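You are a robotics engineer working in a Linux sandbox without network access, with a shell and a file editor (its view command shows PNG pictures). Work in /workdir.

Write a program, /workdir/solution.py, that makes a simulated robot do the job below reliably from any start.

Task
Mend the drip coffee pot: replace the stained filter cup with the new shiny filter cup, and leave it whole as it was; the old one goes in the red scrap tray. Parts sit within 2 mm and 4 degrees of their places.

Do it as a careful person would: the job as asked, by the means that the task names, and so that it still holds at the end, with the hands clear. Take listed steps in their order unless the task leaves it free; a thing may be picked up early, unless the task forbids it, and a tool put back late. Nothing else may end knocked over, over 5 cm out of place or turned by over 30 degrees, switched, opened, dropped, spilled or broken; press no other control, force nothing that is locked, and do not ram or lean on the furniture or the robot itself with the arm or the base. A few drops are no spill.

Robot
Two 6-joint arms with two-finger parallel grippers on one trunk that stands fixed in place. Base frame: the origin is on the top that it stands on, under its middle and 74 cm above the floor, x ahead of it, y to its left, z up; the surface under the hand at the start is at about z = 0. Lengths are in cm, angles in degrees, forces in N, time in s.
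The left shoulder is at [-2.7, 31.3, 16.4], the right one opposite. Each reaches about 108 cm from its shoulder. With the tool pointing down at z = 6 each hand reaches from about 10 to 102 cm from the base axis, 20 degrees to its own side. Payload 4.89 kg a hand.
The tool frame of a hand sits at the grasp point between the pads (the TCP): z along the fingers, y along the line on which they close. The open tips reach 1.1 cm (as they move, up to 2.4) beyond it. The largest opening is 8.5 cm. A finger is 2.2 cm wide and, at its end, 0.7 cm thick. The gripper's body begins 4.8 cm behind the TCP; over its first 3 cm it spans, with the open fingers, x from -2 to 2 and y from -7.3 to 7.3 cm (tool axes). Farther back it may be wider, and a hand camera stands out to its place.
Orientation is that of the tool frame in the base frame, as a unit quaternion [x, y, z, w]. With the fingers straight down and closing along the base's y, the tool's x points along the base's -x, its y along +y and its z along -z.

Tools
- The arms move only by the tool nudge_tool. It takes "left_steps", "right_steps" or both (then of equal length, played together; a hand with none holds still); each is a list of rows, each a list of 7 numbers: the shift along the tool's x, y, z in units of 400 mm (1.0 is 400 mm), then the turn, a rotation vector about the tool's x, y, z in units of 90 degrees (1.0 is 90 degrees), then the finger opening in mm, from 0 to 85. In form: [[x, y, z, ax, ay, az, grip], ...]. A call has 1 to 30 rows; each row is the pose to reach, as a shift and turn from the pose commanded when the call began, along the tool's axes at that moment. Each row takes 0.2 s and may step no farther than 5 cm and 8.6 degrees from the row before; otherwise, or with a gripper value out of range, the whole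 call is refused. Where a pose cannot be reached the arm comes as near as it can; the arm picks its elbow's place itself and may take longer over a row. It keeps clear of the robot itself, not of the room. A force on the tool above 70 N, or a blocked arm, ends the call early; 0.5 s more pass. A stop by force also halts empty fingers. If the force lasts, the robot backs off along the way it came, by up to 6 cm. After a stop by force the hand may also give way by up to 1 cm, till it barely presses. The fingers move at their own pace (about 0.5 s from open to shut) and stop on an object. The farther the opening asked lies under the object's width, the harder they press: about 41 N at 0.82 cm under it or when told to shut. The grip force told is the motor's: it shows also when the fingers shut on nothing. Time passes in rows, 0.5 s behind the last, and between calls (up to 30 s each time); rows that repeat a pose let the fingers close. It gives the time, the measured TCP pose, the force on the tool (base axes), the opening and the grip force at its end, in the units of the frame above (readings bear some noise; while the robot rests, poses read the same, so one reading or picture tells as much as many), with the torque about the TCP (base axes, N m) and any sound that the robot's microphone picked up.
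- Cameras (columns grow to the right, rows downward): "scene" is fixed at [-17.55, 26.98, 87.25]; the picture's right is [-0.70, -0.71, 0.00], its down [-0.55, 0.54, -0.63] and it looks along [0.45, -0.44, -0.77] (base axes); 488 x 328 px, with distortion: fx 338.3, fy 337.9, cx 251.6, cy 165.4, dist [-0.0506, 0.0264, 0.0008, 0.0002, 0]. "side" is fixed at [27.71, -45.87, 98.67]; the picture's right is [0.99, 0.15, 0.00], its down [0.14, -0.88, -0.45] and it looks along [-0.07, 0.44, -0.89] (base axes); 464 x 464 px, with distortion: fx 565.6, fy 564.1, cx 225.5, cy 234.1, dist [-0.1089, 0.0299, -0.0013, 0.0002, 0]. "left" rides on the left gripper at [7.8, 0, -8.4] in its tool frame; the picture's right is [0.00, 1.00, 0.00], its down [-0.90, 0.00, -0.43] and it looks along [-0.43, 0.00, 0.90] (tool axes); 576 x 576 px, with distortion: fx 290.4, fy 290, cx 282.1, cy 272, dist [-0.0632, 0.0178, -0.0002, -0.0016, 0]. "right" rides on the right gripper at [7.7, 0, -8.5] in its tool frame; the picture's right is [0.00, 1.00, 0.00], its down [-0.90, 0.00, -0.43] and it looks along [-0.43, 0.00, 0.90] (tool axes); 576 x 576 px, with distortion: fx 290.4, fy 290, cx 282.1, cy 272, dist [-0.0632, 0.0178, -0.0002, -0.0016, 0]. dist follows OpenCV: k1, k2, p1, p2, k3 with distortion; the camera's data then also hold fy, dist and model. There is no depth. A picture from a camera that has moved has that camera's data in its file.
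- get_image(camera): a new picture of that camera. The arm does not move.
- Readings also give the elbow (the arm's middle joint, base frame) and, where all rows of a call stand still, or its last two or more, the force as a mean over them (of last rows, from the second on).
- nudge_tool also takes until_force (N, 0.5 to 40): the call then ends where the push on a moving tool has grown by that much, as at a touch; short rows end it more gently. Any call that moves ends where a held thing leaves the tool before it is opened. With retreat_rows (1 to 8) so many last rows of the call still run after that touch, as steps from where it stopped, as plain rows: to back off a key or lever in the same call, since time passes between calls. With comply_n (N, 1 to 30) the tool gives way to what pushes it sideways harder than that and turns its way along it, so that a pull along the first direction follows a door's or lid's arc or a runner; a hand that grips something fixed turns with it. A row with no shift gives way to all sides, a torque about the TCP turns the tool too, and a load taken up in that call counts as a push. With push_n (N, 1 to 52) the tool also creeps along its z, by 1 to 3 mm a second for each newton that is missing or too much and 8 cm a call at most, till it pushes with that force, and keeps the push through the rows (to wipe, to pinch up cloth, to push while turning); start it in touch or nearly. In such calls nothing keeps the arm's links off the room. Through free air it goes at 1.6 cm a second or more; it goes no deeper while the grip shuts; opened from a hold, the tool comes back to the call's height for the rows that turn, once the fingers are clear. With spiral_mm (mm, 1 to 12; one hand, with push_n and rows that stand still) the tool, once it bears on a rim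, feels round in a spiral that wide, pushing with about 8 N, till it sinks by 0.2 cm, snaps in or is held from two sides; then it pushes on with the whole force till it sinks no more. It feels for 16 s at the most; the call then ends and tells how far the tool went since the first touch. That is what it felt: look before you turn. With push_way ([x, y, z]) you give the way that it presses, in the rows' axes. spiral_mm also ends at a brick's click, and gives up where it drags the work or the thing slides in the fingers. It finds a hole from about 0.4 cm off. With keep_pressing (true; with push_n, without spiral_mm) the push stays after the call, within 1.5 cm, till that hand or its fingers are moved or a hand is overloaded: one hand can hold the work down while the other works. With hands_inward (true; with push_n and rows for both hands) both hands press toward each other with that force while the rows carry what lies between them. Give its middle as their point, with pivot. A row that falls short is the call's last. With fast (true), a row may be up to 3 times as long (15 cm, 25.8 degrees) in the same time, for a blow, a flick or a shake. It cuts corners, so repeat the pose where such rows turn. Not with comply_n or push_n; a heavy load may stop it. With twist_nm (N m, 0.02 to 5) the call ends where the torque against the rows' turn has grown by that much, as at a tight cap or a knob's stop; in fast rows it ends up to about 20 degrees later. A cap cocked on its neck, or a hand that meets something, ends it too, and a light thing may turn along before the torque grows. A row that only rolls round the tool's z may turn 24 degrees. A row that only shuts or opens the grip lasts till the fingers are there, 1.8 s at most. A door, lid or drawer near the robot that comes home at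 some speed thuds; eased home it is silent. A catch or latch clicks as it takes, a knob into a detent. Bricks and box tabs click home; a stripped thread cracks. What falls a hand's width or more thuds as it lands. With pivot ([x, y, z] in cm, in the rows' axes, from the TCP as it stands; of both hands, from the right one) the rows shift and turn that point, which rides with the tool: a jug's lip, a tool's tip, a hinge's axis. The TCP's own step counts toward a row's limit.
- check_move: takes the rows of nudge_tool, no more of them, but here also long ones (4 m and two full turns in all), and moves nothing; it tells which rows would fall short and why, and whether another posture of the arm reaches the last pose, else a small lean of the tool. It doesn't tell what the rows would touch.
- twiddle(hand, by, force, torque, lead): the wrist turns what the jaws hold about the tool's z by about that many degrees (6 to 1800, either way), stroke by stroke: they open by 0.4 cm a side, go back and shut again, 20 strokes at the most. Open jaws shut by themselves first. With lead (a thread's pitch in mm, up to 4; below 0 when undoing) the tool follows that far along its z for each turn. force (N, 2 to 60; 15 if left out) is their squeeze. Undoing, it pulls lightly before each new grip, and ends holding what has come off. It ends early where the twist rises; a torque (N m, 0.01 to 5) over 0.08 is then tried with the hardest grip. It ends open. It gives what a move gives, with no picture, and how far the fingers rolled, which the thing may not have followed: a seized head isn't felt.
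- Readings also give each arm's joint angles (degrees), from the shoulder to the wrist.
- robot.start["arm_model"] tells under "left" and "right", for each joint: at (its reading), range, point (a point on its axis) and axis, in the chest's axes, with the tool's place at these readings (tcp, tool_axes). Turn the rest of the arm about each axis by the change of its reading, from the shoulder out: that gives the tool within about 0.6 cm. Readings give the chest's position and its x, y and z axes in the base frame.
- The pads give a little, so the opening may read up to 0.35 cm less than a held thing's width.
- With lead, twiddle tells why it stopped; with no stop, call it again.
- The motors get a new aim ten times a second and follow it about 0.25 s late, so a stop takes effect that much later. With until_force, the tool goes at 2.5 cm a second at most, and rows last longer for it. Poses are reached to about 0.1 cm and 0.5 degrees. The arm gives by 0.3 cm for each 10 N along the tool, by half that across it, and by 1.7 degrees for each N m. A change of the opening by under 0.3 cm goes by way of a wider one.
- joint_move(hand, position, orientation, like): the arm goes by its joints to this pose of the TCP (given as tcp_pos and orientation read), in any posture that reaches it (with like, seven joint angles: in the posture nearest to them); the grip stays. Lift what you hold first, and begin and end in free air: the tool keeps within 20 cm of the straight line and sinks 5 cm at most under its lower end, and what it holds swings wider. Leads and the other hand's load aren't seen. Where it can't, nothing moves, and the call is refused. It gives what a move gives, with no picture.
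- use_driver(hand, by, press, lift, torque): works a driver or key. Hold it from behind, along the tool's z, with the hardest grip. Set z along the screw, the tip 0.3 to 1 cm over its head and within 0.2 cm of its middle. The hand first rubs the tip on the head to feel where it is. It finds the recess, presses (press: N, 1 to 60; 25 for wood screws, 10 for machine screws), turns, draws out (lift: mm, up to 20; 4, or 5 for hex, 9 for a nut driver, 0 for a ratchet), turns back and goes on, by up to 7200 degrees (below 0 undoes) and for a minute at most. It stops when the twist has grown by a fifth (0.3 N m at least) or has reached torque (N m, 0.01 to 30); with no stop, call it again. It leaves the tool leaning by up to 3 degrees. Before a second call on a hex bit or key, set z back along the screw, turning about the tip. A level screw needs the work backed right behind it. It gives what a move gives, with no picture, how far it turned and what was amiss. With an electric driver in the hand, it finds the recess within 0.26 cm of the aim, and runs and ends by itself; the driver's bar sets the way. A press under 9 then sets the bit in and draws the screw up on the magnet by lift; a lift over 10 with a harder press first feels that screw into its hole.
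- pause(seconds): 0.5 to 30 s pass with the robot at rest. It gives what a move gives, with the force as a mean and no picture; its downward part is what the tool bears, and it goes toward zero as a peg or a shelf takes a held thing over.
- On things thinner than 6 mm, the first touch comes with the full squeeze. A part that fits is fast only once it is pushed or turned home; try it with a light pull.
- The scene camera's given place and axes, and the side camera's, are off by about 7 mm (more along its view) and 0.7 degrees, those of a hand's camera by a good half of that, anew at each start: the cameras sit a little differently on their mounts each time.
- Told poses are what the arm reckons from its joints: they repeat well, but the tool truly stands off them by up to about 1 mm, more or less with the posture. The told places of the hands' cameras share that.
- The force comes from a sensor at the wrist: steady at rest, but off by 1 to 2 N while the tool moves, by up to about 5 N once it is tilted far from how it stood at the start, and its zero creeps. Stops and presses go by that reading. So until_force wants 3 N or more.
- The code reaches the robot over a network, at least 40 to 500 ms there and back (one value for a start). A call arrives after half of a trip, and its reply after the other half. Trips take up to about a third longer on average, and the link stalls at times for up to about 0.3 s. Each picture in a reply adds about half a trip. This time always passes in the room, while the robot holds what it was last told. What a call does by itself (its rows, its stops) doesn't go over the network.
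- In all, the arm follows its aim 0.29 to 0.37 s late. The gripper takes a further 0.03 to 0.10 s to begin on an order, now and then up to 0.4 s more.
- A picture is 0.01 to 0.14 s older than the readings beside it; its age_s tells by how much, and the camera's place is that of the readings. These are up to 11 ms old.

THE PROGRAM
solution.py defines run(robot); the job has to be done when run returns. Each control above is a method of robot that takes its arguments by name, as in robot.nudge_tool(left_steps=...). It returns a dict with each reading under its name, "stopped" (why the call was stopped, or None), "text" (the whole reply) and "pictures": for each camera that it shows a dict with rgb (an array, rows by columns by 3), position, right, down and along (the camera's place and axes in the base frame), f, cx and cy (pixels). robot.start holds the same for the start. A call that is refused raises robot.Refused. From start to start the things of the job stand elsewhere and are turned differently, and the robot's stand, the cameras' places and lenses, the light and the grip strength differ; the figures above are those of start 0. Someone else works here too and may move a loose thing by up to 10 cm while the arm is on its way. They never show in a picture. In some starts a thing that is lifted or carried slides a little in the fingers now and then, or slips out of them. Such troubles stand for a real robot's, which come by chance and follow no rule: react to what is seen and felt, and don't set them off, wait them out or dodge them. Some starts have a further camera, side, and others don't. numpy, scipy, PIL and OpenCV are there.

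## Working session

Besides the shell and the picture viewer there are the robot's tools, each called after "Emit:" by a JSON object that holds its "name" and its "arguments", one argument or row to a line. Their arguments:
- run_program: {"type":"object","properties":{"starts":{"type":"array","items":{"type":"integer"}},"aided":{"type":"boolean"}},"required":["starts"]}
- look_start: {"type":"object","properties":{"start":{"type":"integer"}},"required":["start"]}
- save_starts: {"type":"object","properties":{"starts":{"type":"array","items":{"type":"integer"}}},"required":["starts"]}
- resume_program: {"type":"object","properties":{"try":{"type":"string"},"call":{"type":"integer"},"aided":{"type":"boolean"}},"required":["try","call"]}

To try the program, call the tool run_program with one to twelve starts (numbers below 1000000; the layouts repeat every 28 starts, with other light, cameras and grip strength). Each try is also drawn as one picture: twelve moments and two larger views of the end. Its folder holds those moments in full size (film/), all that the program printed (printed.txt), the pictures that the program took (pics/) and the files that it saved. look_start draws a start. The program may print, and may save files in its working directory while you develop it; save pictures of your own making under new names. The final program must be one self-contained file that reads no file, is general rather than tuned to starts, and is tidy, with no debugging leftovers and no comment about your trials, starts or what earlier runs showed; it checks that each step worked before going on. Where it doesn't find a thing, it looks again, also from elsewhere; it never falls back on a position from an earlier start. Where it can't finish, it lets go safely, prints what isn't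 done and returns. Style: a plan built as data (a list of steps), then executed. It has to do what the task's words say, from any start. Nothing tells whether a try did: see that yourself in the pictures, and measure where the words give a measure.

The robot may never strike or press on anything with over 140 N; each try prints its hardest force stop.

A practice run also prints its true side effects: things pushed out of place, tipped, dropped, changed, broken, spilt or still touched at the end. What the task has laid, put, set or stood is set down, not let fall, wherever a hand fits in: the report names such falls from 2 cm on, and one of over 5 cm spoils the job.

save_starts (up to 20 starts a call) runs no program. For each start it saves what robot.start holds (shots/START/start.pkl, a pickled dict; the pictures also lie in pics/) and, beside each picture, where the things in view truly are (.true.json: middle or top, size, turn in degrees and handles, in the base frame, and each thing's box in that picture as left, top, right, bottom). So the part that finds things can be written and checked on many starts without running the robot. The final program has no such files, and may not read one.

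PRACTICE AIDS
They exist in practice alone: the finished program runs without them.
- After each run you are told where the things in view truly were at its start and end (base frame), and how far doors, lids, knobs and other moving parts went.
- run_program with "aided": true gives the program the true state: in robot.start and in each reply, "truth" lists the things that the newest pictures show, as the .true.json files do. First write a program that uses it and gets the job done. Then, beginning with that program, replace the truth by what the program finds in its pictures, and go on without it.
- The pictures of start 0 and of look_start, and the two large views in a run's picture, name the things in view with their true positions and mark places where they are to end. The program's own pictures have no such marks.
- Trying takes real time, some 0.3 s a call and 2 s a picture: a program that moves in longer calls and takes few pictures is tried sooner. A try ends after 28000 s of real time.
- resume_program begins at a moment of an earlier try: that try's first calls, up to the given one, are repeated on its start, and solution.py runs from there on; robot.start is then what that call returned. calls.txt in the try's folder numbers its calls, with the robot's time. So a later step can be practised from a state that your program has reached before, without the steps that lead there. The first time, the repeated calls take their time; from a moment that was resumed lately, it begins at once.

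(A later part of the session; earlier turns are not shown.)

```bash
cd /workdir; cat > summ.py <<'E'
import json,glob,pickle
for s in range(28):
    T={}
    for f in glob.glob(f'shots/{s}/pics/*.true.json'):
        for t in json.load(open(f))['things']: T[t['name']]=t
    st=pickle.load(open(f'shots/{s}/start.pkl','rb'))
    print('==',s,list(st['pictures']),st['left_tcp_pos'],st['right_tcp_pos'],st['chest position'])
    for n,t in T.items():
        if any(k in n for k in('pot','cup','board','tray','press','disc','sieve','plate','screen')):
            print('   ',n,t.get('centre',t.get('top')),t.get('size'),t.get('yaw'),t.get('foot_top_z'))
    print('   others',[(n,t.get('centre')) for n,t in T.items() if not any(k in n for k in('pot','cup','board','tray','scrap'))])
E
python3 summ.py
```

```text
== 0 ['scene', 'right', 'left', 'side'] [38.76, -1.69, 37.8] [40.99, -44.89, 33.16] [-0.0, -0.01, 16.41]
    drip pot [21.8, -11.5, 4.2] [15.4, 8.6, 6.8] -92.0 [0.8, 7.6]
    shiny filter cup [24.4, -23.8, 4.2] [7.6, 7.6, 6.8] 178.0 [0.8, 7.6]
    drip pot lid [21.8, -11.4, 14.5] [7.0, 7.0, 4.5] -92.0 [12.2, 16.7]
    stained filter cup [21.8, -11.4, 9.4] [7.6, 7.6, 6.8] -92.0 [6.0, 12.8]
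    drip coffee pot leaflet [44.9, -12.4, 13.3] [42.0, 19.3, 26.5] -93.0 [0.0, 26.5]
    coffee board [21.8, -11.4, 0.4] [33.0, 16.0, 0.8] -92.0 [0.0, 0.8]
    red scrap tray [25.9, 14.2, 1.4] [13.0, 12.0, 2.8] -91.0 [0.0, 2.8]
   others [('kitchen scale', [78.0, -40.0, 16.9]), ('dial', [75.0, -14.0, 20.8]), ('kitchen timer', [75.0, -14.0, 17.7])]
== 1 ['scene', 'right', 'left', 'side'] [56.08, -1.25, 32.31] [50.2, -56.42, 32.09] [-0.02, 0.01, 16.4]
    drip pot [15.7, -11.6, 4.2] [15.4, 8.6, 6.8] -90.0 [0.8, 7.6]
    shiny filter cup [18.7, -23.9, 4.2] [7.6, 7.6, 6.8] 180.0 [0.8, 7.6]
    drip pot lid [15.7, -11.5, 14.5] [7.0, 7.0, 4.5] -90.0 [12.2, 16.7]
    stained filter cup [15.7, -11.5, 9.4] [7.6, 7.6, 6.8] -90.0 [6.0, 12.8]
    drip coffee pot leaflet [38.6, -19.9, 13.3] [42.0, 19.3, 26.5] -85.0 [0.0, 26.5]
   others [('dial', [70.0, -14.0, 20.8]), ('kitchen timer', [70.0, -14.0, 17.7]), ('kitchen scale', [73.0, -40.0, 16.9]), ('kitchen scale tare button', [78.5, -48.6, 17.9]), ('empty can', [84.0, -23.0, 21.9])]
== 2 ['scene', 'right', 'left', 'side'] [38.8, -1.0, 37.11] [44.26, -41.21, 32.27] [-0.01, -0.01, 16.39]
    drip pot [20.7, -11.6, 4.2] [15.4, 8.6, 6.8] -90.0 [0.8, 7.6]
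    shiny filter cup [23.7, -23.9, 4.2] [7.6, 7.6, 6.8] -180.0 [0.8, 7.6]
    drip pot lid [20.7, -11.5, 14.5] [7.0, 7.0, 4.5] -90.0 [12.2, 16.7]
    stained filter cup [20.7, -11.5, 9.4] [7.6, 7.6, 6.8] -90.0 [6.0, 12.8]
    drip coffee pot leaflet [44.2, -16.6, 13.3] [42.0, 19.3, 26.5] -97.0 [0.0, 26.5]
    coffee board [20.7, -11.5, 0.4] [33.0, 16.0, 0.8] -90.0 [0.0, 0.8]
    red scrap tray [22.2, 14.0, 1.4] [13.0, 12.0, 2.8] -92.0 [0.0, 2.8]
   others [('kitchen scale', [78.0, -40.0, 16.9]), ('dial', [75.0, -14.0, 20.8]), ('kitchen timer', [75.0, -14.0, 17.7])]
== 3 ['scene', 'right', 'left', 'side'] [65.36, 28.19, 27.28] [47.49, -29.88, 39.7] [0.0, 0.0, 16.39]
    drip pot [39.3, -3.4, 4.2] [15.4, 8.6, 6.8] 90.0 [0.8, 7.6]
    shiny filter cup [36.3, 8.9, 4.2] [7.6, 7.6, 6.8] 0.0 [0.8, 7.6]
    drip pot lid [39.3, -3.5, 14.5] [7.0, 7.0, 4.5] 90.0 [12.2, 16.7]
    stained filter cup [39.3, -3.5, 9.4] [7.6, 7.6, 6.8] 90.0 [6.0, 12.8]
    red scrap tray [37.3, -33.1, 1.4] [13.0, 12.0, 2.8] 109.0 [0.0, 2.8]
   others []
== 4 ['scene', 'right', 'left', 'side'] [47.38, -2.74, 40.37] [47.36, -62.57, 32.51] [-0.01, -0.01, 16.4]
    drip pot [17.6, -11.2, 4.2] [15.4, 8.6, 6.8] -95.0 [0.8, 7.6]
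    shiny filter cup [19.5, -23.7, 4.2] [7.6, 7.6, 6.8] 175.0 [0.8, 7.6]
    drip pot lid [17.6, -11.1, 14.5] [7.0, 7.0, 4.5] -95.0 [12.2, 16.7]
    stained filter cup [17.6, -11.1, 9.4] [7.6, 7.6, 6.8] -95.0 [6.0, 12.8]
    drip coffee pot leaflet [39.2, -10.1, 13.3] [42.0, 19.3, 26.5] -87.0 [0.0, 26.5]
   others [('dial', [70.0, -14.0, 20.8]), ('kitchen timer', [70.0, -14.0, 17.7]), ('kitchen scale tare button', [78.5, -48.6, 17.9]), ('kitchen scale', [73.0, -40.0, 16.9]), ('empty can', [87.0, -10.0, 21.9])]
== 5 ['scene', 'right', 'left', 'side'] [55.63, 7.18, 36.65] [42.63, -42.74, 35.49] [0.0, 0.0, 16.4]
    drip pot [25.7, -11.6, 4.2] [15.4, 8.6, 6.8] -90.0 [0.8, 7.6]
    shiny filter cup [28.7, -23.9, 4.2] [7.6, 7.6, 6.8] -180.0 [0.8, 7.6]
    drip pot lid [25.7, -11.5, 14.5] [7.0, 7.0, 4.5] -90.0 [12.2, 16.7]
    stained filter cup [25.7, -11.5, 9.4] [7.6, 7.6, 6.8] -90.0 [6.0, 12.8]
    drip coffee pot leaflet [49.6, -10.2, 13.3] [42.0, 19.3, 26.5] -90.0 [0.0, 26.5]
   others [('dial', [80.0, -14.0, 20.8]), ('kitchen timer', [80.0, -14.0, 17.7]), ('kitchen scale', [83.0, -40.0, 16.9])]
== 6 ['scene', 'right', 'left', 'side'] [38.7, -3.1, 36.38] [39.01, -46.68, 34.25] [0.0, 0.02, 16.42]
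    drip pot [15.7, -11.6, 4.2] [15.4, 8.6, 6.8] -90.0 [0.8, 7.6]
    shiny filter cup [18.7, -23.9, 4.2] [7.6, 7.6, 6.8] -180.0 [0.8, 7.6]
    drip pot lid [15.7, -11.5, 14.5] [7.0, 7.0, 4.5] -90.0 [12.2, 16.7]
    stained filter cup [15.7, -11.5, 9.4] [7.6, 7.6, 6.8] -90.0 [6.0, 12.8]
    drip coffee pot leaflet [39.3, -7.1, 13.3] [42.0, 19.3, 26.5] -82.0 [0.0, 26.5]
    coffee board [15.7, -11.5, 0.4] [33.0, 16.0, 0.8] -90.0 [0.0, 0.8]
   others [('dial', [70.0, -14.0, 20.8]), ('kitchen timer', [70.0, -14.0, 17.7]), ('kitchen scale', [73.0, -40.0, 16.9]), ('kitchen scale tare button', [78.5, -48.6, 17.9])]
== 7 ['scene', 'right', 'left', 'side'] [55.98, -3.18, 30.53] [43.75, -47.28, 33.95] [0.03, -0.01, 16.41]
    drip pot [15.7, -11.6, 4.2] [15.4, 8.6, 6.8] -90.0 [0.8, 7.6]
    shiny filter cup [18.7, -23.9, 4.2] [7.6, 7.6, 6.8] 180.0 [0.8, 7.6]
    drip pot lid [15.7, -11.5, 14.5] [7.0, 7.0, 4.5] -90.0 [12.2, 16.7]
    stained filter cup [15.7, -11.5, 9.4] [7.6, 7.6, 6.8] -90.0 [6.0, 12.8]
    drip coffee pot leaflet [40.1, -16.7, 13.3] [42.0, 19.3, 26.5] -100.0 [0.0, 26.5]
   others [('dial', [70.0, -14.0, 20.8]), ('kitchen timer', [70.0, -14.0, 17.7]), ('empty can', [84.0, -23.0, 21.9]), ('kitchen scale', [73.0, -40.0, 16.9]), ('kitchen scale tare button', [78.5, -48.6, 17.9])]
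== 8 ['scene', 'right', 'left', 'side'] [61.15, 21.17, 39.93] [38.4, -27.94, 30.3] [-0.01, -0.01, 16.42]
    drip pot [39.3, -3.4, 4.2] [15.4, 8.6, 6.8] 90.0 [0.8, 7.6]
    shiny filter cup [36.3, 8.9, 4.2] [7.6, 7.6, 6.8] 0.0 [0.8, 7.6]
    drip pot lid [39.3, -3.5, 14.5] [7.0, 7.0, 4.5] 90.0 [12.2, 16.7]
    stained filter cup [39.3, -3.5, 9.4] [7.6, 7.6, 6.8] 90.0 [6.0, 12.8]
    red scrap tray [38.9, -34.6, 1.4] [13.0, 12.0, 2.8] 74.0 [0.0, 2.8]
    drip coffee pot leaflet [17.4, -3.8, 13.3] [42.0, 19.3, 26.5] 85.0 [0.0, 26.5]
    coffee board [39.3, -3.5, 0.4] [33.0, 16.0, 0.8] 90.0 [0.0, 0.8]
   others [('bag clip jaw', [13.4, -50.0, 0.9]), ('bag clip', [13.3, -49.5, 0.6])]
== 9 ['scene', 'right', 'left', 'side'] [38.77, -2.46, 36.31] [42.05, -46.4, 33.59] [-0.01, 0.0, 16.41]
    drip pot [15.7, -11.6, 4.2] [15.4, 8.6, 6.8] -90.0 [0.8, 7.6]
    shiny filter cup [18.7, -23.9, 4.2] [7.6, 7.6, 6.8] -180.0 [0.8, 7.6]
    drip pot lid [15.7, -11.5, 14.5] [7.0, 7.0, 4.5] -90.0 [12.2, 16.7]
    stained filter cup [15.7, -11.5, 9.4] [7.6, 7.6, 6.8] -90.0 [6.0, 12.8]
    drip coffee pot leaflet [39.3, -8.9, 13.3] [42.0, 19.3, 26.5] -91.0 [0.0, 26.5]
    coffee board [15.7, -11.5, 0.4] [33.0, 16.0, 0.8] -90.0 [0.0, 0.8]
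   others [('kitchen scale', [73.0, -40.0, 16.9]), ('dial', [70.0, -14.0, 20.8]), ('kitchen timer', [70.0, -14.0, 17.7]), ('kitchen scale tare button', [78.5, -48.6, 17.9])]
== 10 ['scene', 'right', 'left', 'side'] [38.75, -2.66, 36.47] [42.92, -63.47, 40.56] [-0.0, 0.01, 16.41]
    drip pot [15.7, -11.6, 4.2] [15.4, 8.6, 6.8] -90.0 [0.8, 7.6]
    shiny filter cup [18.7, -23.9, 4.2] [7.6, 7.6, 6.8] -180.0 [0.8, 7.6]
    drip pot lid [15.7, -11.5, 14.5] [7.0, 7.0, 4.5] -90.0 [12.2, 16.7]
    stained filter cup [15.7, -11.5, 9.4] [7.6, 7.6, 6.8] -90.0 [6.0, 12.8]
    drip coffee pot leaflet [39.7, -5.8, 13.3] [42.0, 19.3, 26.5] -92.0 [0.0, 26.5]
    coffee board [15.7, -11.5, 0.4] [33.0, 16.0, 0.8] -90.0 [0.0, 0.8]
   others [('dial', [70.0, -14.0, 20.8]), ('kitchen timer', [70.0, -14.0, 17.7]), ('kitchen scale tare button', [78.5, -48.6, 17.9]), ('kitchen scale', [73.0, -40.0, 16.9])]
== 11 ['scene', 'right', 'left', 'side'] [55.91, 4.68, 35.97] [45.56, -49.58, 36.24] [0.0, -0.01, 16.39]
    drip pot [25.7, -11.6, 4.2] [15.4, 8.6, 6.8] -90.0 [0.8, 7.6]
    shiny filter cup [28.7, -23.9, 4.2] [7.6, 7.6, 6.8] -180.0 [0.8, 7.6]
    drip pot lid [25.7, -11.5, 14.5] [7.0, 7.0, 4.5] -90.0 [12.2, 16.7]
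    stained filter cup [25.7, -11.5, 9.4] [7.6, 7.6, 6.8] -90.0 [6.0, 12.8]
    drip coffee pot leaflet [48.8, -14.7, 13.3] [42.0, 19.3, 26.5] -98.0 [0.0, 26.5]
   others [('dial', [80.0, -14.0, 20.8]), ('kitchen timer', [80.0, -14.0, 17.7]), ('kitchen scale', [83.0, -40.0, 16.9])]
== 12 ['scene', 'right', 'left', 'side'] [47.47, -1.31, 40.42] [53.05, -42.41, 30.6] [0.0, 0.02, 16.4]
    drip pot [25.7, -11.6, 4.2] [15.4, 8.6, 6.8] -90.0 [0.8, 7.6]
    shiny filter cup [28.7, -23.9, 4.2] [7.6, 7.6, 6.8] -180.0 [0.8, 7.6]
    drip pot lid [25.7, -11.5, 14.5] [7.0, 7.0, 4.5] -90.0 [12.2, 16.7]
    stained filter cup [25.7, -11.5, 9.4] [7.6, 7.6, 6.8] -90.0 [6.0, 12.8]
    drip coffee pot leaflet [49.6, -13.2, 13.3] [42.0, 19.3, 26.5] -89.0 [0.0, 26.5]
   others [('kitchen scale', [83.0, -40.0, 16.9]), ('dial', [80.0, -14.0, 20.8]), ('kitchen timer', [80.0, -14.0, 17.7])]
== 13 ['scene', 'right', 'left', 'side'] [65.38, 28.22, 27.12] [49.81, -25.83, 35.17] [0.0, 0.0, 16.41]
    drip pot [39.3, -3.4, 4.2] [15.4, 8.6, 6.8] 90.0 [0.8, 7.6]
    shiny filter cup [36.3, 8.9, 4.2] [7.6, 7.6, 6.8] 0.0 [0.8, 7.6]
    drip pot lid [39.3, -3.5, 14.5] [7.0, 7.0, 4.5] 90.0 [12.2, 16.7]
    stained filter cup [39.3, -3.5, 9.4] [7.6, 7.6, 6.8] 90.0 [6.0, 12.8]
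    red scrap tray [34.9, -32.5, 1.4] [13.0, 12.0, 2.8] 90.0 [0.0, 2.8]
    coffee board [39.3, -3.5, 0.4] [33.0, 16.0, 0.8] 90.0 [0.0, 0.8]
   others []
== 14 ['scene', 'right', 'left', 'side'] [38.48, -5.01, 36.65] [40.85, -45.43, 34.58] [-0.0, -0.0, 16.41]
    drip pot [20.7, -11.6, 4.2] [15.4, 8.6, 6.8] -90.0 [0.8, 7.6]
    shiny filter cup [23.7, -23.9, 4.2] [7.6, 7.6, 6.8] -180.0 [0.8, 7.6]
    drip pot lid [20.7, -11.5, 14.5] [7.0, 7.0, 4.5] -90.0 [12.2, 16.7]
    stained filter cup [20.7, -11.5, 9.4] [7.6, 7.6, 6.8] -90.0 [6.0, 12.8]
    drip coffee pot leaflet [44.4, -0.9, 13.3] [42.0, 19.3, 26.5] -78.0 [0.0, 26.5]
    coffee board [20.7, -11.5, 0.4] [33.0, 16.0, 0.8] -90.0 [0.0, 0.8]
    red scrap tray [22.4, 14.8, 1.4] [13.0, 12.0, 2.8] -84.0 [0.0, 2.8]
   others [('dial', [75.0, -14.0, 20.8]), ('kitchen scale', [78.0, -40.0, 16.9]), ('kitchen timer', [75.0, -14.0, 17.7])]
== 15 ['scene', 'right', 'left', 'side'] [38.1, -7.62, 40.66] [41.99, -52.65, 39.93] [0.01, 0.0, 16.42]
    drip pot [15.7, -11.6, 4.2] [15.4, 8.6, 6.8] -90.0 [0.8, 7.6]
    shiny filter cup [18.7, -23.9, 4.2] [7.6, 7.6, 6.8] -180.0 [0.8, 7.6]
    drip pot lid [15.7, -11.5, 14.5] [7.0, 7.0, 4.5] -90.0 [12.2, 16.7]
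    stained filter cup [15.7, -11.5, 9.4] [7.6, 7.6, 6.8] -90.0 [6.0, 12.8]
    drip coffee pot leaflet [39.1, -10.3, 13.3] [42.0, 19.3, 26.5] -93.0 [0.0, 26.5]
   others [('dial', [70.0, -14.0, 20.8]), ('kitchen timer', [70.0, -14.0, 17.7]), ('kitchen scale', [73.0, -40.0, 16.9]), ('kitchen scale tare button', [78.5, -48.6, 17.9])]
== 16 ['scene', 'right', 'left', 'side'] [51.32, 28.16, 31.5] [57.99, -31.57, 31.42] [-0.01, -0.01, 16.41]
    drip pot [39.3, -3.4, 4.2] [15.4, 8.6, 6.8] 90.0 [0.8, 7.6]
    shiny filter cup [36.3, 8.9, 4.2] [7.6, 7.6, 6.8] 0.0 [0.8, 7.6]
    drip pot lid [39.3, -3.5, 14.5] [7.0, 7.0, 4.5] 90.0 [12.2, 16.7]
    stained filter cup [39.3, -3.5, 9.4] [7.6, 7.6, 6.8] 90.0 [6.0, 12.8]
    red scrap tray [37.3, -34.7, 1.4] [13.0, 12.0, 2.8] 108.0 [0.0, 2.8]
   others []
== 17 ['scene', 'right', 'left', 'side'] [38.35, 28.2, 34.86] [61.69, -33.98, 34.95] [-0.0, 0.01, 16.41]
    drip pot [38.6, -3.3, 4.2] [15.4, 8.6, 6.8] 91.0 [0.8, 7.6]
    shiny filter cup [35.3, 8.9, 4.2] [7.6, 7.6, 6.8] 1.0 [0.8, 7.6]
    drip pot lid [38.6, -3.4, 14.5] [7.0, 7.0, 4.5] 91.0 [12.2, 16.7]
    stained filter cup [38.6, -3.4, 9.4] [7.6, 7.6, 6.8] 91.0 [6.0, 12.8]
    drip coffee pot leaflet [17.1, 3.8, 13.3] [42.0, 19.3, 26.5] 91.0 [0.0, 26.5]
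    red scrap tray [33.5, -32.6, 1.4] [13.0, 12.0, 2.8] 114.0 [0.0, 2.8]
   others []
== 18 ['scene', 'right', 'left', 'side'] [60.96, 21.72, 39.43] [49.25, -26.82, 33.13] [0.0, 0.01, 16.39]
    drip pot [39.3, -3.4, 4.2] [15.4, 8.6, 6.8] 90.0 [0.8, 7.6]
    shiny filter cup [36.3, 8.9, 4.2] [7.6, 7.6, 6.8] 0.0 [0.8, 7.6]
    drip pot lid [39.3, -3.5, 14.5] [7.0, 7.0, 4.5] 90.0 [12.2, 16.7]
    stained filter cup [39.3, -3.5, 9.4] [7.6, 7.6, 6.8] 90.0 [6.0, 12.8]
    red scrap tray [38.7, -31.8, 1.4] [13.0, 12.0, 2.8] 110.0 [0.0, 2.8]
    coffee board [39.3, -3.5, 0.4] [33.0, 16.0, 0.8] 90.0 [0.0, 0.8]
   others []
== 19 ['scene', 'right', 'left', 'side'] [55.96, -4.13, 32.87] [45.67, -62.01, 33.2] [0.01, -0.01, 16.4]
    drip pot [15.7, -11.6, 4.2] [15.4, 8.6, 6.8] -90.0 [0.8, 7.6]
    shiny filter cup [18.7, -23.9, 4.2] [7.6, 7.6, 6.8] -180.0 [0.8, 7.6]
    drip pot lid [15.7, -11.5, 14.5] [7.0, 7.0, 4.5] -90.0 [12.2, 16.7]
    stained filter cup [15.7, -11.5, 9.4] [7.6, 7.6, 6.8] -90.0 [6.0, 12.8]
    drip coffee pot leaflet [39.0, -4.5, 13.3] [42.0, 19.3, 26.5] -100.0 [0.0, 26.5]
   others [('dial', [70.0, -14.0, 20.8]), ('kitchen timer', [70.0, -14.0, 17.7]), ('empty can', [84.0, -23.0, 21.9]), ('kitchen scale', [73.0, -40.0, 16.9]), ('kitchen scale tare button', [78.5, -48.6, 17.9])]
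== 20 ['scene', 'right', 'left', 'side'] [56.07, -1.15, 33.93] [50.32, -48.32, 41.04] [-0.01, -0.01, 16.4]
    drip pot [25.7, -11.6, 4.2] [15.4, 8.6, 6.8] -90.0 [0.8, 7.6]
    shiny filter cup [28.7, -23.9, 4.2] [7.6, 7.6, 6.8] -180.0 [0.8, 7.6]
    drip pot lid [25.7, -11.5, 14.5] [7.0, 7.0, 4.5] -90.0 [12.2, 16.7]
    stained filter cup [25.7, -11.5, 9.4] [7.6, 7.6, 6.8] -90.0 [6.0, 12.8]
    drip coffee pot leaflet [48.2, -9.0, 13.3] [42.0, 19.3, 26.5] -82.0 [0.0, 26.5]
   others [('dial', [80.0, -14.0, 20.8]), ('kitchen timer', [80.0, -14.0, 17.7]), ('kitchen scale', [83.0, -40.0, 16.9]), ('empty can', [97.0, -10.0, 21.9]), ('kitchen scale tare button', [88.5, -48.6, 17.9])]
== 21 ['scene', 'right', 'left', 'side'] [47.24, 4.99, 39.77] [59.2, -47.11, 36.36] [-0.01, 0.0, 16.39]
    drip pot [25.7, -11.6, 4.2] [15.4, 8.6, 6.8] -90.0 [0.8, 7.6]
    shiny filter cup [28.7, -23.9, 4.2] [7.6, 7.6, 6.8] -180.0 [0.8, 7.6]
    drip pot lid [25.7, -11.5, 14.5] [7.0, 7.0, 4.5] -90.0 [12.2, 16.7]
    stained filter cup [25.7, -11.5, 9.4] [7.6, 7.6, 6.8] -90.0 [6.0, 12.8]
    drip coffee pot leaflet [47.8, -10.2, 13.3] [42.0, 19.3, 26.5] -87.0 [0.0, 26.5]
    red scrap tray [27.9, 14.8, 1.4] [13.0, 12.0, 2.8] -100.0 [0.0, 2.8]
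   others [('kitchen scale', [83.0, -40.0, 16.9]), ('kitchen scale tare button', [88.5, -48.6, 17.9]), ('dial', [80.0, -14.0, 20.8]), ('kitchen timer', [80.0, -14.0, 17.7]), ('empty can', [94.0, -23.0, 21.9])]
== 22 ['scene', 'right', 'left', 'side'] [38.81, -0.77, 37.06] [36.41, -52.02, 36.7] [-0.01, 0.01, 16.4]
    drip pot [15.7, -11.6, 4.2] [15.4, 8.6, 6.8] -90.0 [0.8, 7.6]
    shiny filter cup [18.7, -23.9, 4.2] [7.6, 7.6, 6.8] 180.0 [0.8, 7.6]
    drip pot lid [15.7, -11.5, 14.5] [7.0, 7.0, 4.5] -90.0 [12.2, 16.7]
    stained filter cup [15.7, -11.5, 9.4] [7.6, 7.6, 6.8] -90.0 [6.0, 12.8]
    drip coffee pot leaflet [37.8, -17.3, 13.3] [42.0, 19.3, 26.5] -98.0 [0.0, 26.5]
    coffee board [15.7, -11.5, 0.4] [33.0, 16.0, 0.8] -90.0 [0.0, 0.8]
   others [('dial', [70.0, -14.0, 20.8]), ('kitchen timer', [70.0, -14.0, 17.7]), ('kitchen scale', [73.0, -40.0, 16.9])]
== 23 ['scene', 'right', 'left', 'side'] [56.03, -2.87, 31.23] [51.56, -52.02, 36.65] [0.01, 0.01, 16.41]
    drip pot [25.7, -11.6, 4.2] [15.4, 8.6, 6.8] -90.0 [0.8, 7.6]
    shiny filter cup [28.7, -23.9, 4.2] [7.6, 7.6, 6.8] -180.0 [0.8, 7.6]
    drip pot lid [25.7, -11.5, 14.5] [7.0, 7.0, 4.5] -90.0 [12.2, 16.7]
    stained filter cup [25.7, -11.5, 9.4] [7.6, 7.6, 6.8] -90.0 [6.0, 12.8]
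    drip coffee pot leaflet [48.5, -7.2, 13.3] [42.0, 19.3, 26.5] -99.0 [0.0, 26.5]
    coffee board [25.7, -11.5, 0.4] [33.0, 16.0, 0.8] -90.0 [0.0, 0.8]
   others [('dial', [80.0, -14.0, 20.8]), ('kitchen timer', [80.0, -14.0, 17.7]), ('kitchen scale', [83.0, -40.0, 16.9]), ('kitchen scale tare button', [88.5, -48.6, 17.9]), ('empty can', [94.0, -23.0, 21.9])]
== 24 ['scene', 'right', 'left', 'side'] [38.86, -1.13, 35.75] [38.87, -54.99, 35.01] [-0.01, -0.01, 16.39]
    drip pot [15.7, -11.6, 4.2] [15.4, 8.6, 6.8] -90.0 [0.8, 7.6]
    shiny filter cup [18.7, -23.9, 4.2] [7.6, 7.6, 6.8] -180.0 [0.8, 7.6]
    drip pot lid [15.7, -11.5, 14.5] [7.0, 7.0, 4.5] -90.0 [12.2, 16.7]
    stained filter cup [15.7, -11.5, 9.4] [7.6, 7.6, 6.8] -90.0 [6.0, 12.8]
    drip coffee pot leaflet [39.8, -11.1, 13.3] [42.0, 19.3, 26.5] -80.0 [0.0, 26.5]
    coffee board [15.7, -11.5, 0.4] [33.0, 16.0, 0.8] -90.0 [0.0, 0.8]
    red scrap tray [17.4, 15.1, 1.4] [13.0, 12.0, 2.8] -76.0 [0.0, 2.8]
   others [('dial', [70.0, -14.0, 20.8]), ('kitchen timer', [70.0, -14.0, 17.7]), ('kitchen scale', [73.0, -40.0, 16.9])]
== 25 ['scene', 'right', 'left', 'side'] [38.79, -0.81, 36.61] [47.36, -57.89, 34.08] [0.0, -0.01, 16.39]
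    drip pot [15.9, -10.8, 4.2] [15.4, 8.6, 6.8] -90.0 [0.8, 7.6]
    shiny filter cup [18.8, -23.1, 4.2] [7.6, 7.6, 6.8] 180.0 [0.8, 7.6]
    drip pot lid [15.9, -10.7, 14.5] [7.0, 7.0, 4.5] -90.0 [12.2, 16.7]
    stained filter cup [15.9, -10.7, 9.4] [7.6, 7.6, 6.8] -90.0 [6.0, 12.8]
    drip coffee pot leaflet [38.1, -13.0, 13.3] [42.0, 19.3, 26.5] -91.0 [0.0, 26.5]
    coffee board [15.9, -10.7, 0.4] [33.0, 16.0, 0.8] -90.0 [0.0, 0.8]
   others [('kitchen scale', [73.0, -40.0, 16.9]), ('kitchen scale tare button', [78.5, -48.6, 17.9]), ('dial', [70.0, -14.0, 20.8]), ('kitchen timer', [70.0, -14.0, 17.7])]
== 26 ['scene', 'right', 'left', 'side'] [38.86, -0.27, 38.39] [40.26, -46.46, 36.27] [-0.01, 0.0, 16.4]
    drip pot [15.7, -11.6, 4.2] [15.4, 8.6, 6.8] -90.0 [0.8, 7.6]
    shiny filter cup [18.7, -23.9, 4.2] [7.6, 7.6, 6.8] -180.0 [0.8, 7.6]
    drip pot lid [15.7, -11.5, 14.5] [7.0, 7.0, 4.5] -90.0 [12.2, 16.7]
    stained filter cup [15.7, -11.5, 9.4] [7.6, 7.6, 6.8] -90.0 [6.0, 12.8]
    drip coffee pot leaflet [37.8, -4.9, 13.3] [42.0, 19.3, 26.5] -93.0 [0.0, 26.5]
   others [('dial', [70.0, -14.0, 20.8]), ('kitchen scale', [73.0, -40.0, 16.9]), ('kitchen timer', [70.0, -14.0, 17.7]), ('kitchen scale tare button', [78.5, -48.6, 17.9])]
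== 27 ['scene', 'right', 'left', 'side'] [56.07, -2.07, 33.36] [49.49, -49.36, 39.46] [-0.0, -0.0, 16.39]
    drip pot [25.7, -11.6, 4.2] [15.4, 8.6, 6.8] -90.0 [0.8, 7.6]
    shiny filter cup [28.7, -23.9, 4.2] [7.6, 7.6, 6.8] -180.0 [0.8, 7.6]
    drip pot lid [25.7, -11.5, 14.5] [7.0, 7.0, 4.5] -90.0 [12.2, 16.7]
    stained filter cup [25.7, -11.5, 9.4] [7.6, 7.6, 6.8] -90.0 [6.0, 12.8]
    drip coffee pot leaflet [47.7, -21.0, 13.3] [42.0, 19.3, 26.5] -87.0 [0.0, 26.5]
    red scrap tray [30.4, 14.9, 1.4] [13.0, 12.0, 2.8] -92.0 [0.0, 2.8]
   others [('dial', [80.0, -14.0, 20.8]), ('kitchen timer', [80.0, -14.0, 17.7]), ('kitchen scale', [83.0, -40.0, 16.9]), ('empty can', [94.0, -23.0, 21.9]), ('kitchen scale tare button', [88.5, -48.6, 17.9])]
```

```bash
cd /workdir; cat > mont.py <<'E'
import pickle,cv2,numpy as np,sys
for cam in ['scene','side','left','right']:
  for part,rng in enumerate([range(0,14),range(14,28)]):
    ims=[]
    for s in rng:
        st=pickle.load(open(f'shots/{s}/start.pkl','rb'))
        im=st['pictures'][cam]['rgb'][:,:,::-1].copy()
        h,w=im.shape[:2]
        im=cv2.resize(im,(400,int(400*h/w)),interpolation=cv2.INTER_AREA)
        cv2.putText(im,str(s),(5,20),0,0.7,(0,255,255),2)
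        ims.append(im)
    H=max(i.shape[0] for i in ims)
    ims=[cv2.copyMakeBorder(i,0,H-i.shape[0],0,0,0) for i in ims]
    while len(ims)%5: ims.append(np.zeros_like(ims[0]))
    cv2.imwrite(f'pics/m_{cam}_{part}.png',np.vstack([np.hstack(ims[i:i+5]) for i in range(0,len(ims),5)]))
for s in range(28):
    st=pickle.load(open(f'shots/{s}/start.pkl','rb'))
    print(s,[(c,p['position'].round(0).tolist(),p['rgb'].shape[:2],p['f']) for c,p in st['pictures'].items() if c in('scene','side','left')])
E
python3 mont.py
```

```text
0 [('scene', [-18.0, 27.0, 87.0], (328, 488), 338.3), ('left', [31.0, -2.0, 46.0], (576, 576), 290.4), ('side', [28.0, -46.0, 99.0], (464, 464), 565.6)]
1 [('scene', [-9.0, -1.0, 84.0], (328, 488), 205.8), ('left', [48.0, -1.0, 41.0], (576, 576), 290.4), ('side', [85.0, -44.0, 87.0], (464, 464), 409.4)]
2 [('scene', [-16.0, 33.0, 84.0], (328, 488), 422.8), ('left', [31.0, -1.0, 46.0], (576, 576), 290.4), ('side', [30.0, -11.0, 105.0], (464, 464), 546.2)]
3 [('scene', [82.0, -66.0, 73.0], (328, 488), 414.9), ('left', [58.0, 28.0, 36.0], (576, 576), 290.4), ('side', [70.0, -2.0, 104.0], (464, 464), 507.8)]
4 [('scene', [88.0, -71.0, 120.0], (328, 488), 422.8), ('left', [40.0, -3.0, 49.0], (576, 576), 290.4), ('side', [-14.0, -12.0, 111.0], (464, 464), 431.7)]
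5 [('scene', [-10.0, -1.0, 83.0], (328, 488), 244.7), ('left', [48.0, 7.0, 45.0], (576, 576), 290.4), ('side', [52.0, 54.0, 69.0], (464, 464), 514.9)]
6 [('scene', [-37.0, 44.0, 67.0], (328, 488), 401.7), ('left', [31.0, -3.0, 45.0], (576, 576), 290.4), ('side', [3.0, -7.0, 108.0], (464, 464), 430.2)]
7 [('scene', [-9.0, -1.0, 84.0], (328, 488), 230.7), ('left', [48.0, -3.0, 39.0], (576, 576), 290.4), ('side', [79.0, -53.0, 78.0], (464, 464), 484.8)]
8 [('scene', [82.0, -71.0, 67.0], (328, 488), 394.1), ('left', [53.0, 21.0, 48.0], (576, 576), 290.4), ('side', [72.0, -7.0, 101.0], (464, 464), 405.5)]
9 [('scene', [60.0, 55.0, 65.0], (328, 488), 374.6), ('left', [31.0, -2.0, 45.0], (576, 576), 290.4), ('side', [-11.0, 0.0, 106.0], (464, 464), 527.9)]
10 [('scene', [-9.0, -1.0, 84.0], (328, 488), 255.7), ('left', [31.0, -3.0, 45.0], (576, 576), 290.4), ('side', [89.0, 23.0, 73.0], (464, 464), 337.7)]
11 [('scene', [-10.0, -0.0, 83.0], (328, 488), 200.7), ('left', [48.0, 5.0, 44.0], (576, 576), 290.4), ('side', [37.0, 58.0, 69.0], (464, 464), 541.6)]
12 [('scene', [-10.0, -1.0, 83.0], (328, 488), 234.8), ('left', [40.0, -1.0, 49.0], (576, 576), 290.4), ('side', [8.0, -79.0, 69.0], (464, 464), 382.0)]
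13 [('scene', [84.0, -70.0, 64.0], (328, 488), 422.8), ('left', [58.0, 28.0, 36.0], (576, 576), 290.4), ('side', [78.0, 8.0, 100.0], (464, 464), 499.9)]
14 [('scene', [86.0, -40.0, 68.0], (328, 488), 422.8), ('left', [31.0, -5.0, 45.0], (576, 576), 290.4), ('side', [-54.0, 33.0, 35.0], (464, 464), 518.3)]
15 [('scene', [-48.0, 62.0, 156.0], (328, 488), 422.8), ('left', [30.0, -8.0, 49.0], (576, 576), 290.4), ('side', [1.0, 13.0, 109.0], (464, 464), 345.3)]
16 [('scene', [91.0, 35.0, 81.0], (328, 488), 422.8), ('left', [44.0, 28.0, 40.0], (576, 576), 290.4), ('side', [87.0, -16.0, 135.0], (464, 464), 565.6)]
17 [('scene', [97.0, 87.0, 82.0], (328, 488), 422.8), ('left', [31.0, 28.0, 43.0], (576, 576), 290.4), ('side', [49.0, -12.0, 108.0], (464, 464), 490.3)]
18 [('scene', [-11.0, 11.0, 79.0], (328, 488), 399.9), ('left', [53.0, 22.0, 48.0], (576, 576), 290.4), ('side', [100.0, -64.0, 51.0], (464, 464), 438.7)]
19 [('scene', [-9.0, 0.0, 84.0], (328, 488), 220.5), ('left', [48.0, -4.0, 41.0], (576, 576), 290.4), ('side', [85.0, -63.0, 78.0], (464, 464), 411.0)]
20 [('scene', [-23.0, 24.0, 82.0], (328, 488), 329.0), ('left', [48.0, -1.0, 42.0], (576, 576), 290.4), ('side', [57.0, -30.0, 104.0], (464, 464), 565.6)]
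21 [('scene', [-10.0, 1.0, 83.0], (328, 488), 264.4), ('left', [40.0, 5.0, 48.0], (576, 576), 290.4), ('side', [15.0, -159.0, 99.0], (464, 464), 565.6)]
22 [('scene', [59.0, 49.0, 72.0], (328, 488), 360.4), ('left', [31.0, -1.0, 46.0], (576, 576), 290.4), ('side', [-25.0, 14.0, 138.0], (464, 464), 542.5)]
23 [('scene', [-5.0, -7.0, 104.0], (328, 488), 317.9), ('left', [48.0, -3.0, 40.0], (576, 576), 290.4), ('side', [67.0, -43.0, 137.0], (464, 464), 565.6)]
24 [('scene', [-28.0, 24.0, 91.0], (328, 488), 422.8), ('left', [31.0, -1.0, 44.0], (576, 576), 290.4), ('side', [46.0, -37.0, 105.0], (464, 464), 549.5)]
25 [('scene', [-10.0, -0.0, 83.0], (328, 488), 190.3), ('left', [31.0, -1.0, 45.0], (576, 576), 290.4), ('side', [96.0, -23.0, 77.0], (464, 464), 353.2)]
26 [('scene', [75.0, -36.0, 83.0], (328, 488), 422.8), ('left', [31.0, -0.0, 47.0], (576, 576), 290.4), ('side', [-14.0, -5.0, 105.0], (464, 464), 490.1)]
27 [('scene', [-9.0, -1.0, 84.0], (328, 488), 190.2), ('left', [48.0, -2.0, 42.0], (576, 576), 290.4), ('side', [82.0, -51.0, 82.0], (464, 464), 477.9)]
```

View /workdir/pics/m_scene_0.png

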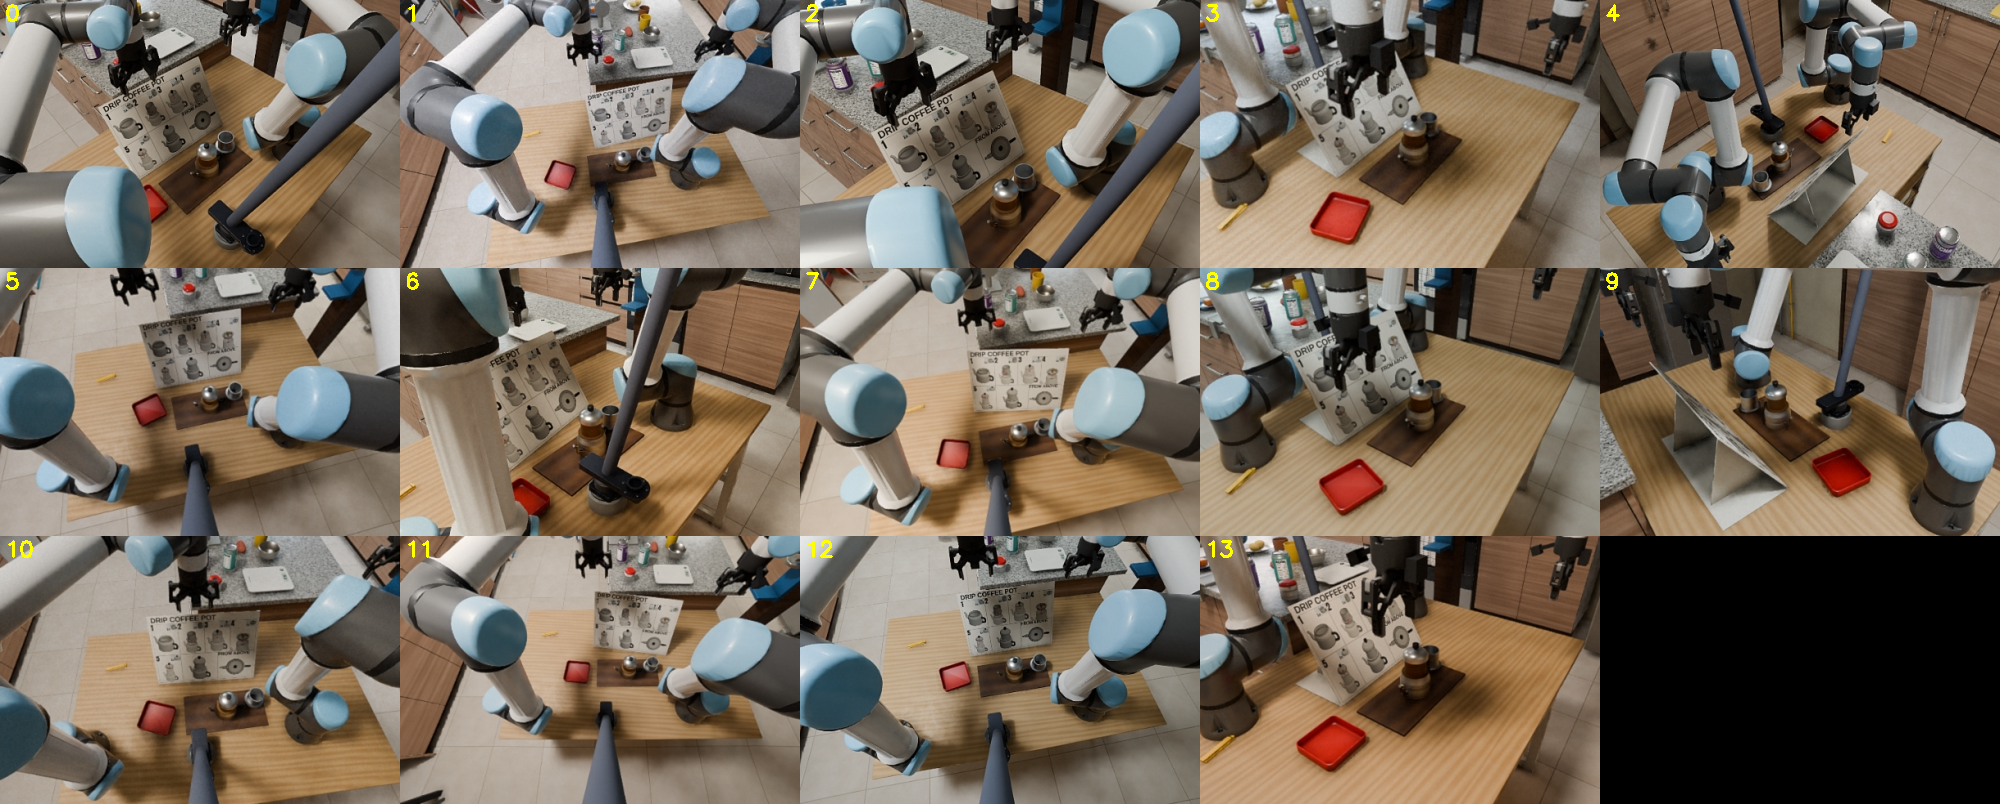

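View /workdir/pics/m_side_0.png

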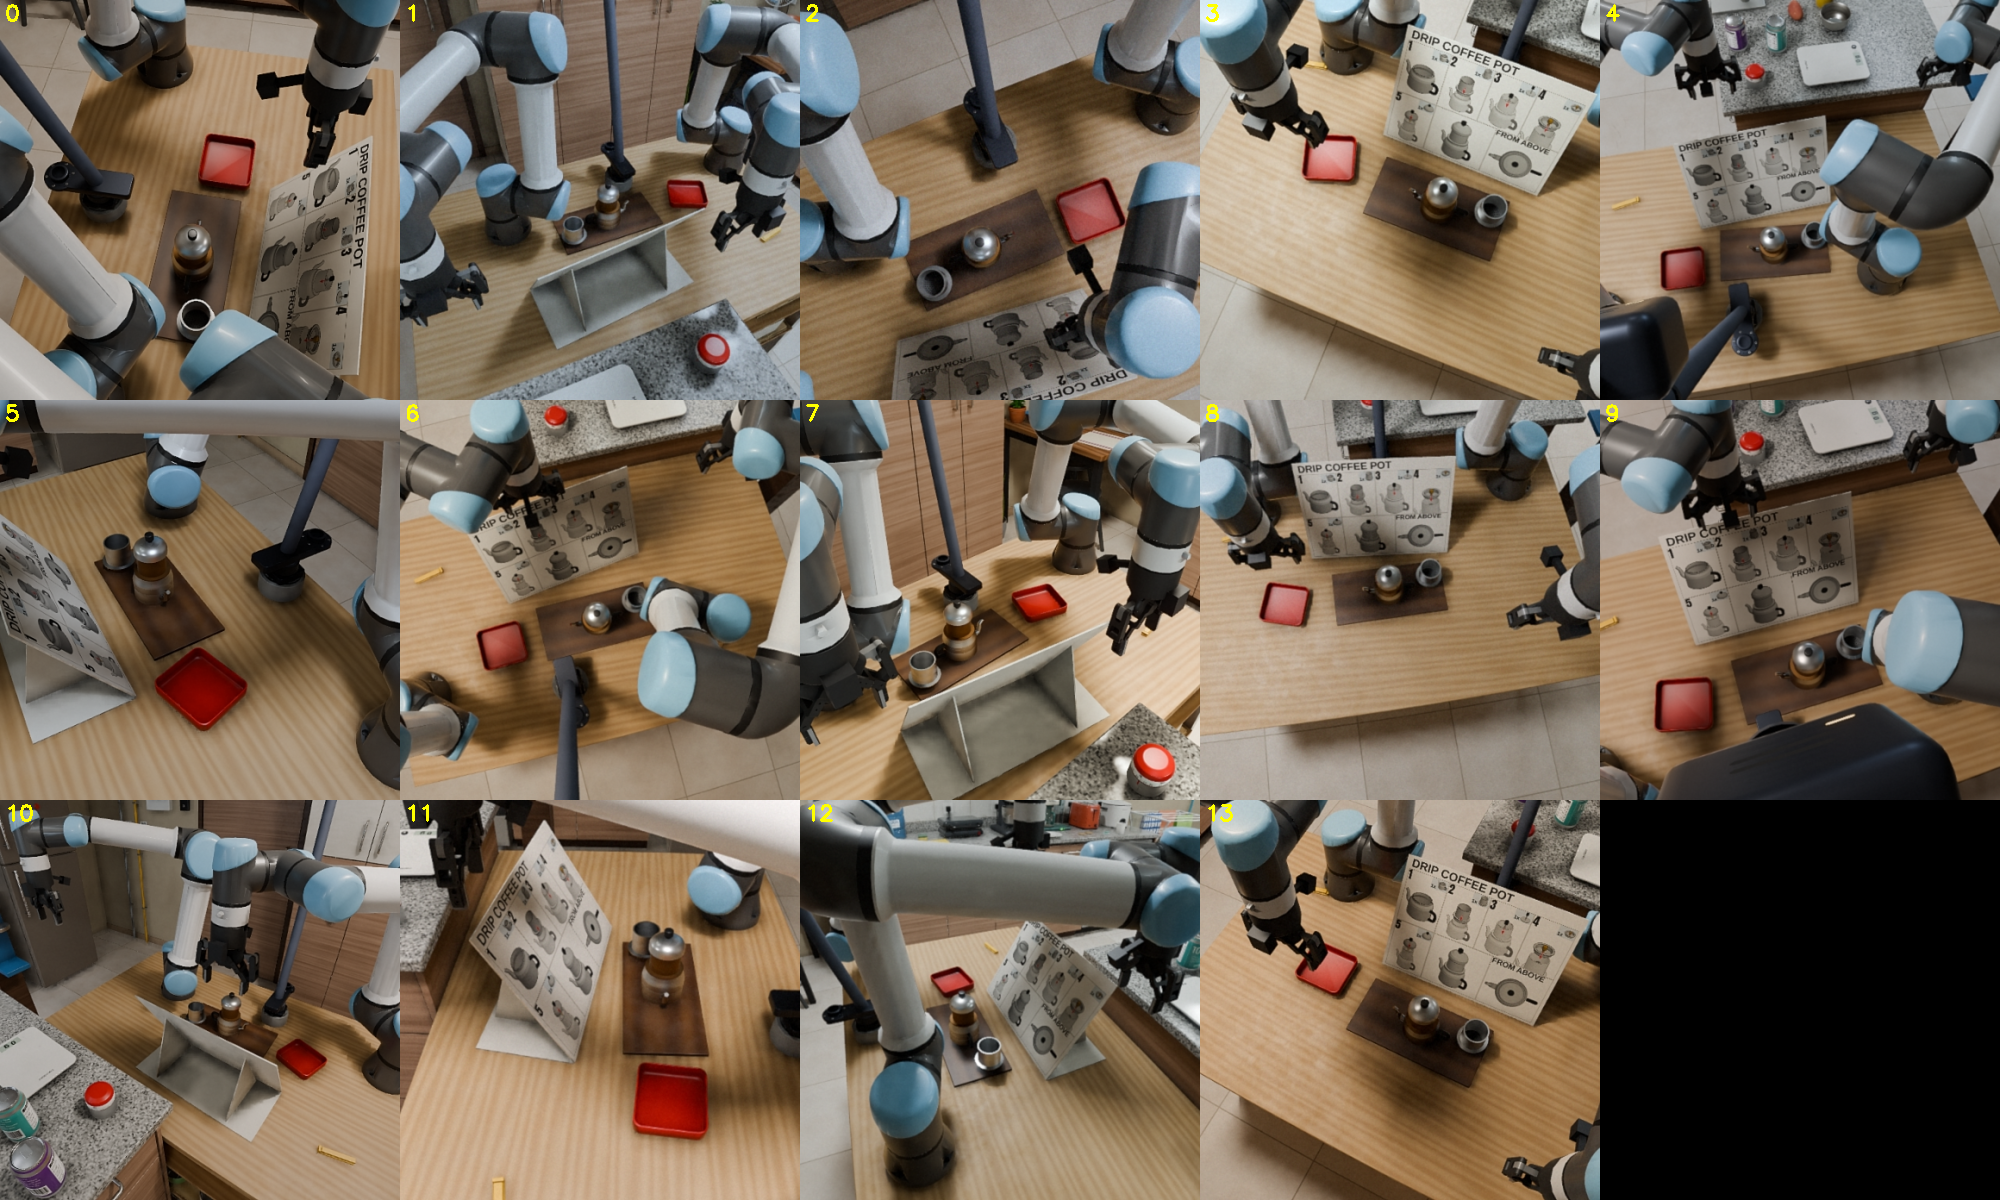

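```bash
cd /workdir; python3 -c "
import cv2
a=cv2.imread('shots/3/pics/000_side.png')[20:230,200:464]
b=cv2.imread('shots/0/pics/000_left.png')[150:380,0:390]
b=cv2.rotate(b,cv2.ROTATE_180)
a=cv2.resize(a,None,fx=4,fy=4,interpolation=cv2.INTER_CUBIC)
b=cv2.resize(b,(a.shape[1],int(b.shape[0]*a.shape[1]/b.shape[1])),interpolation=cv2.INTER_CUBIC)
import numpy as np
cv2.imwrite('pics/leaf.png',np.vstack([a,b]))
"
```

```text
(no output)
```

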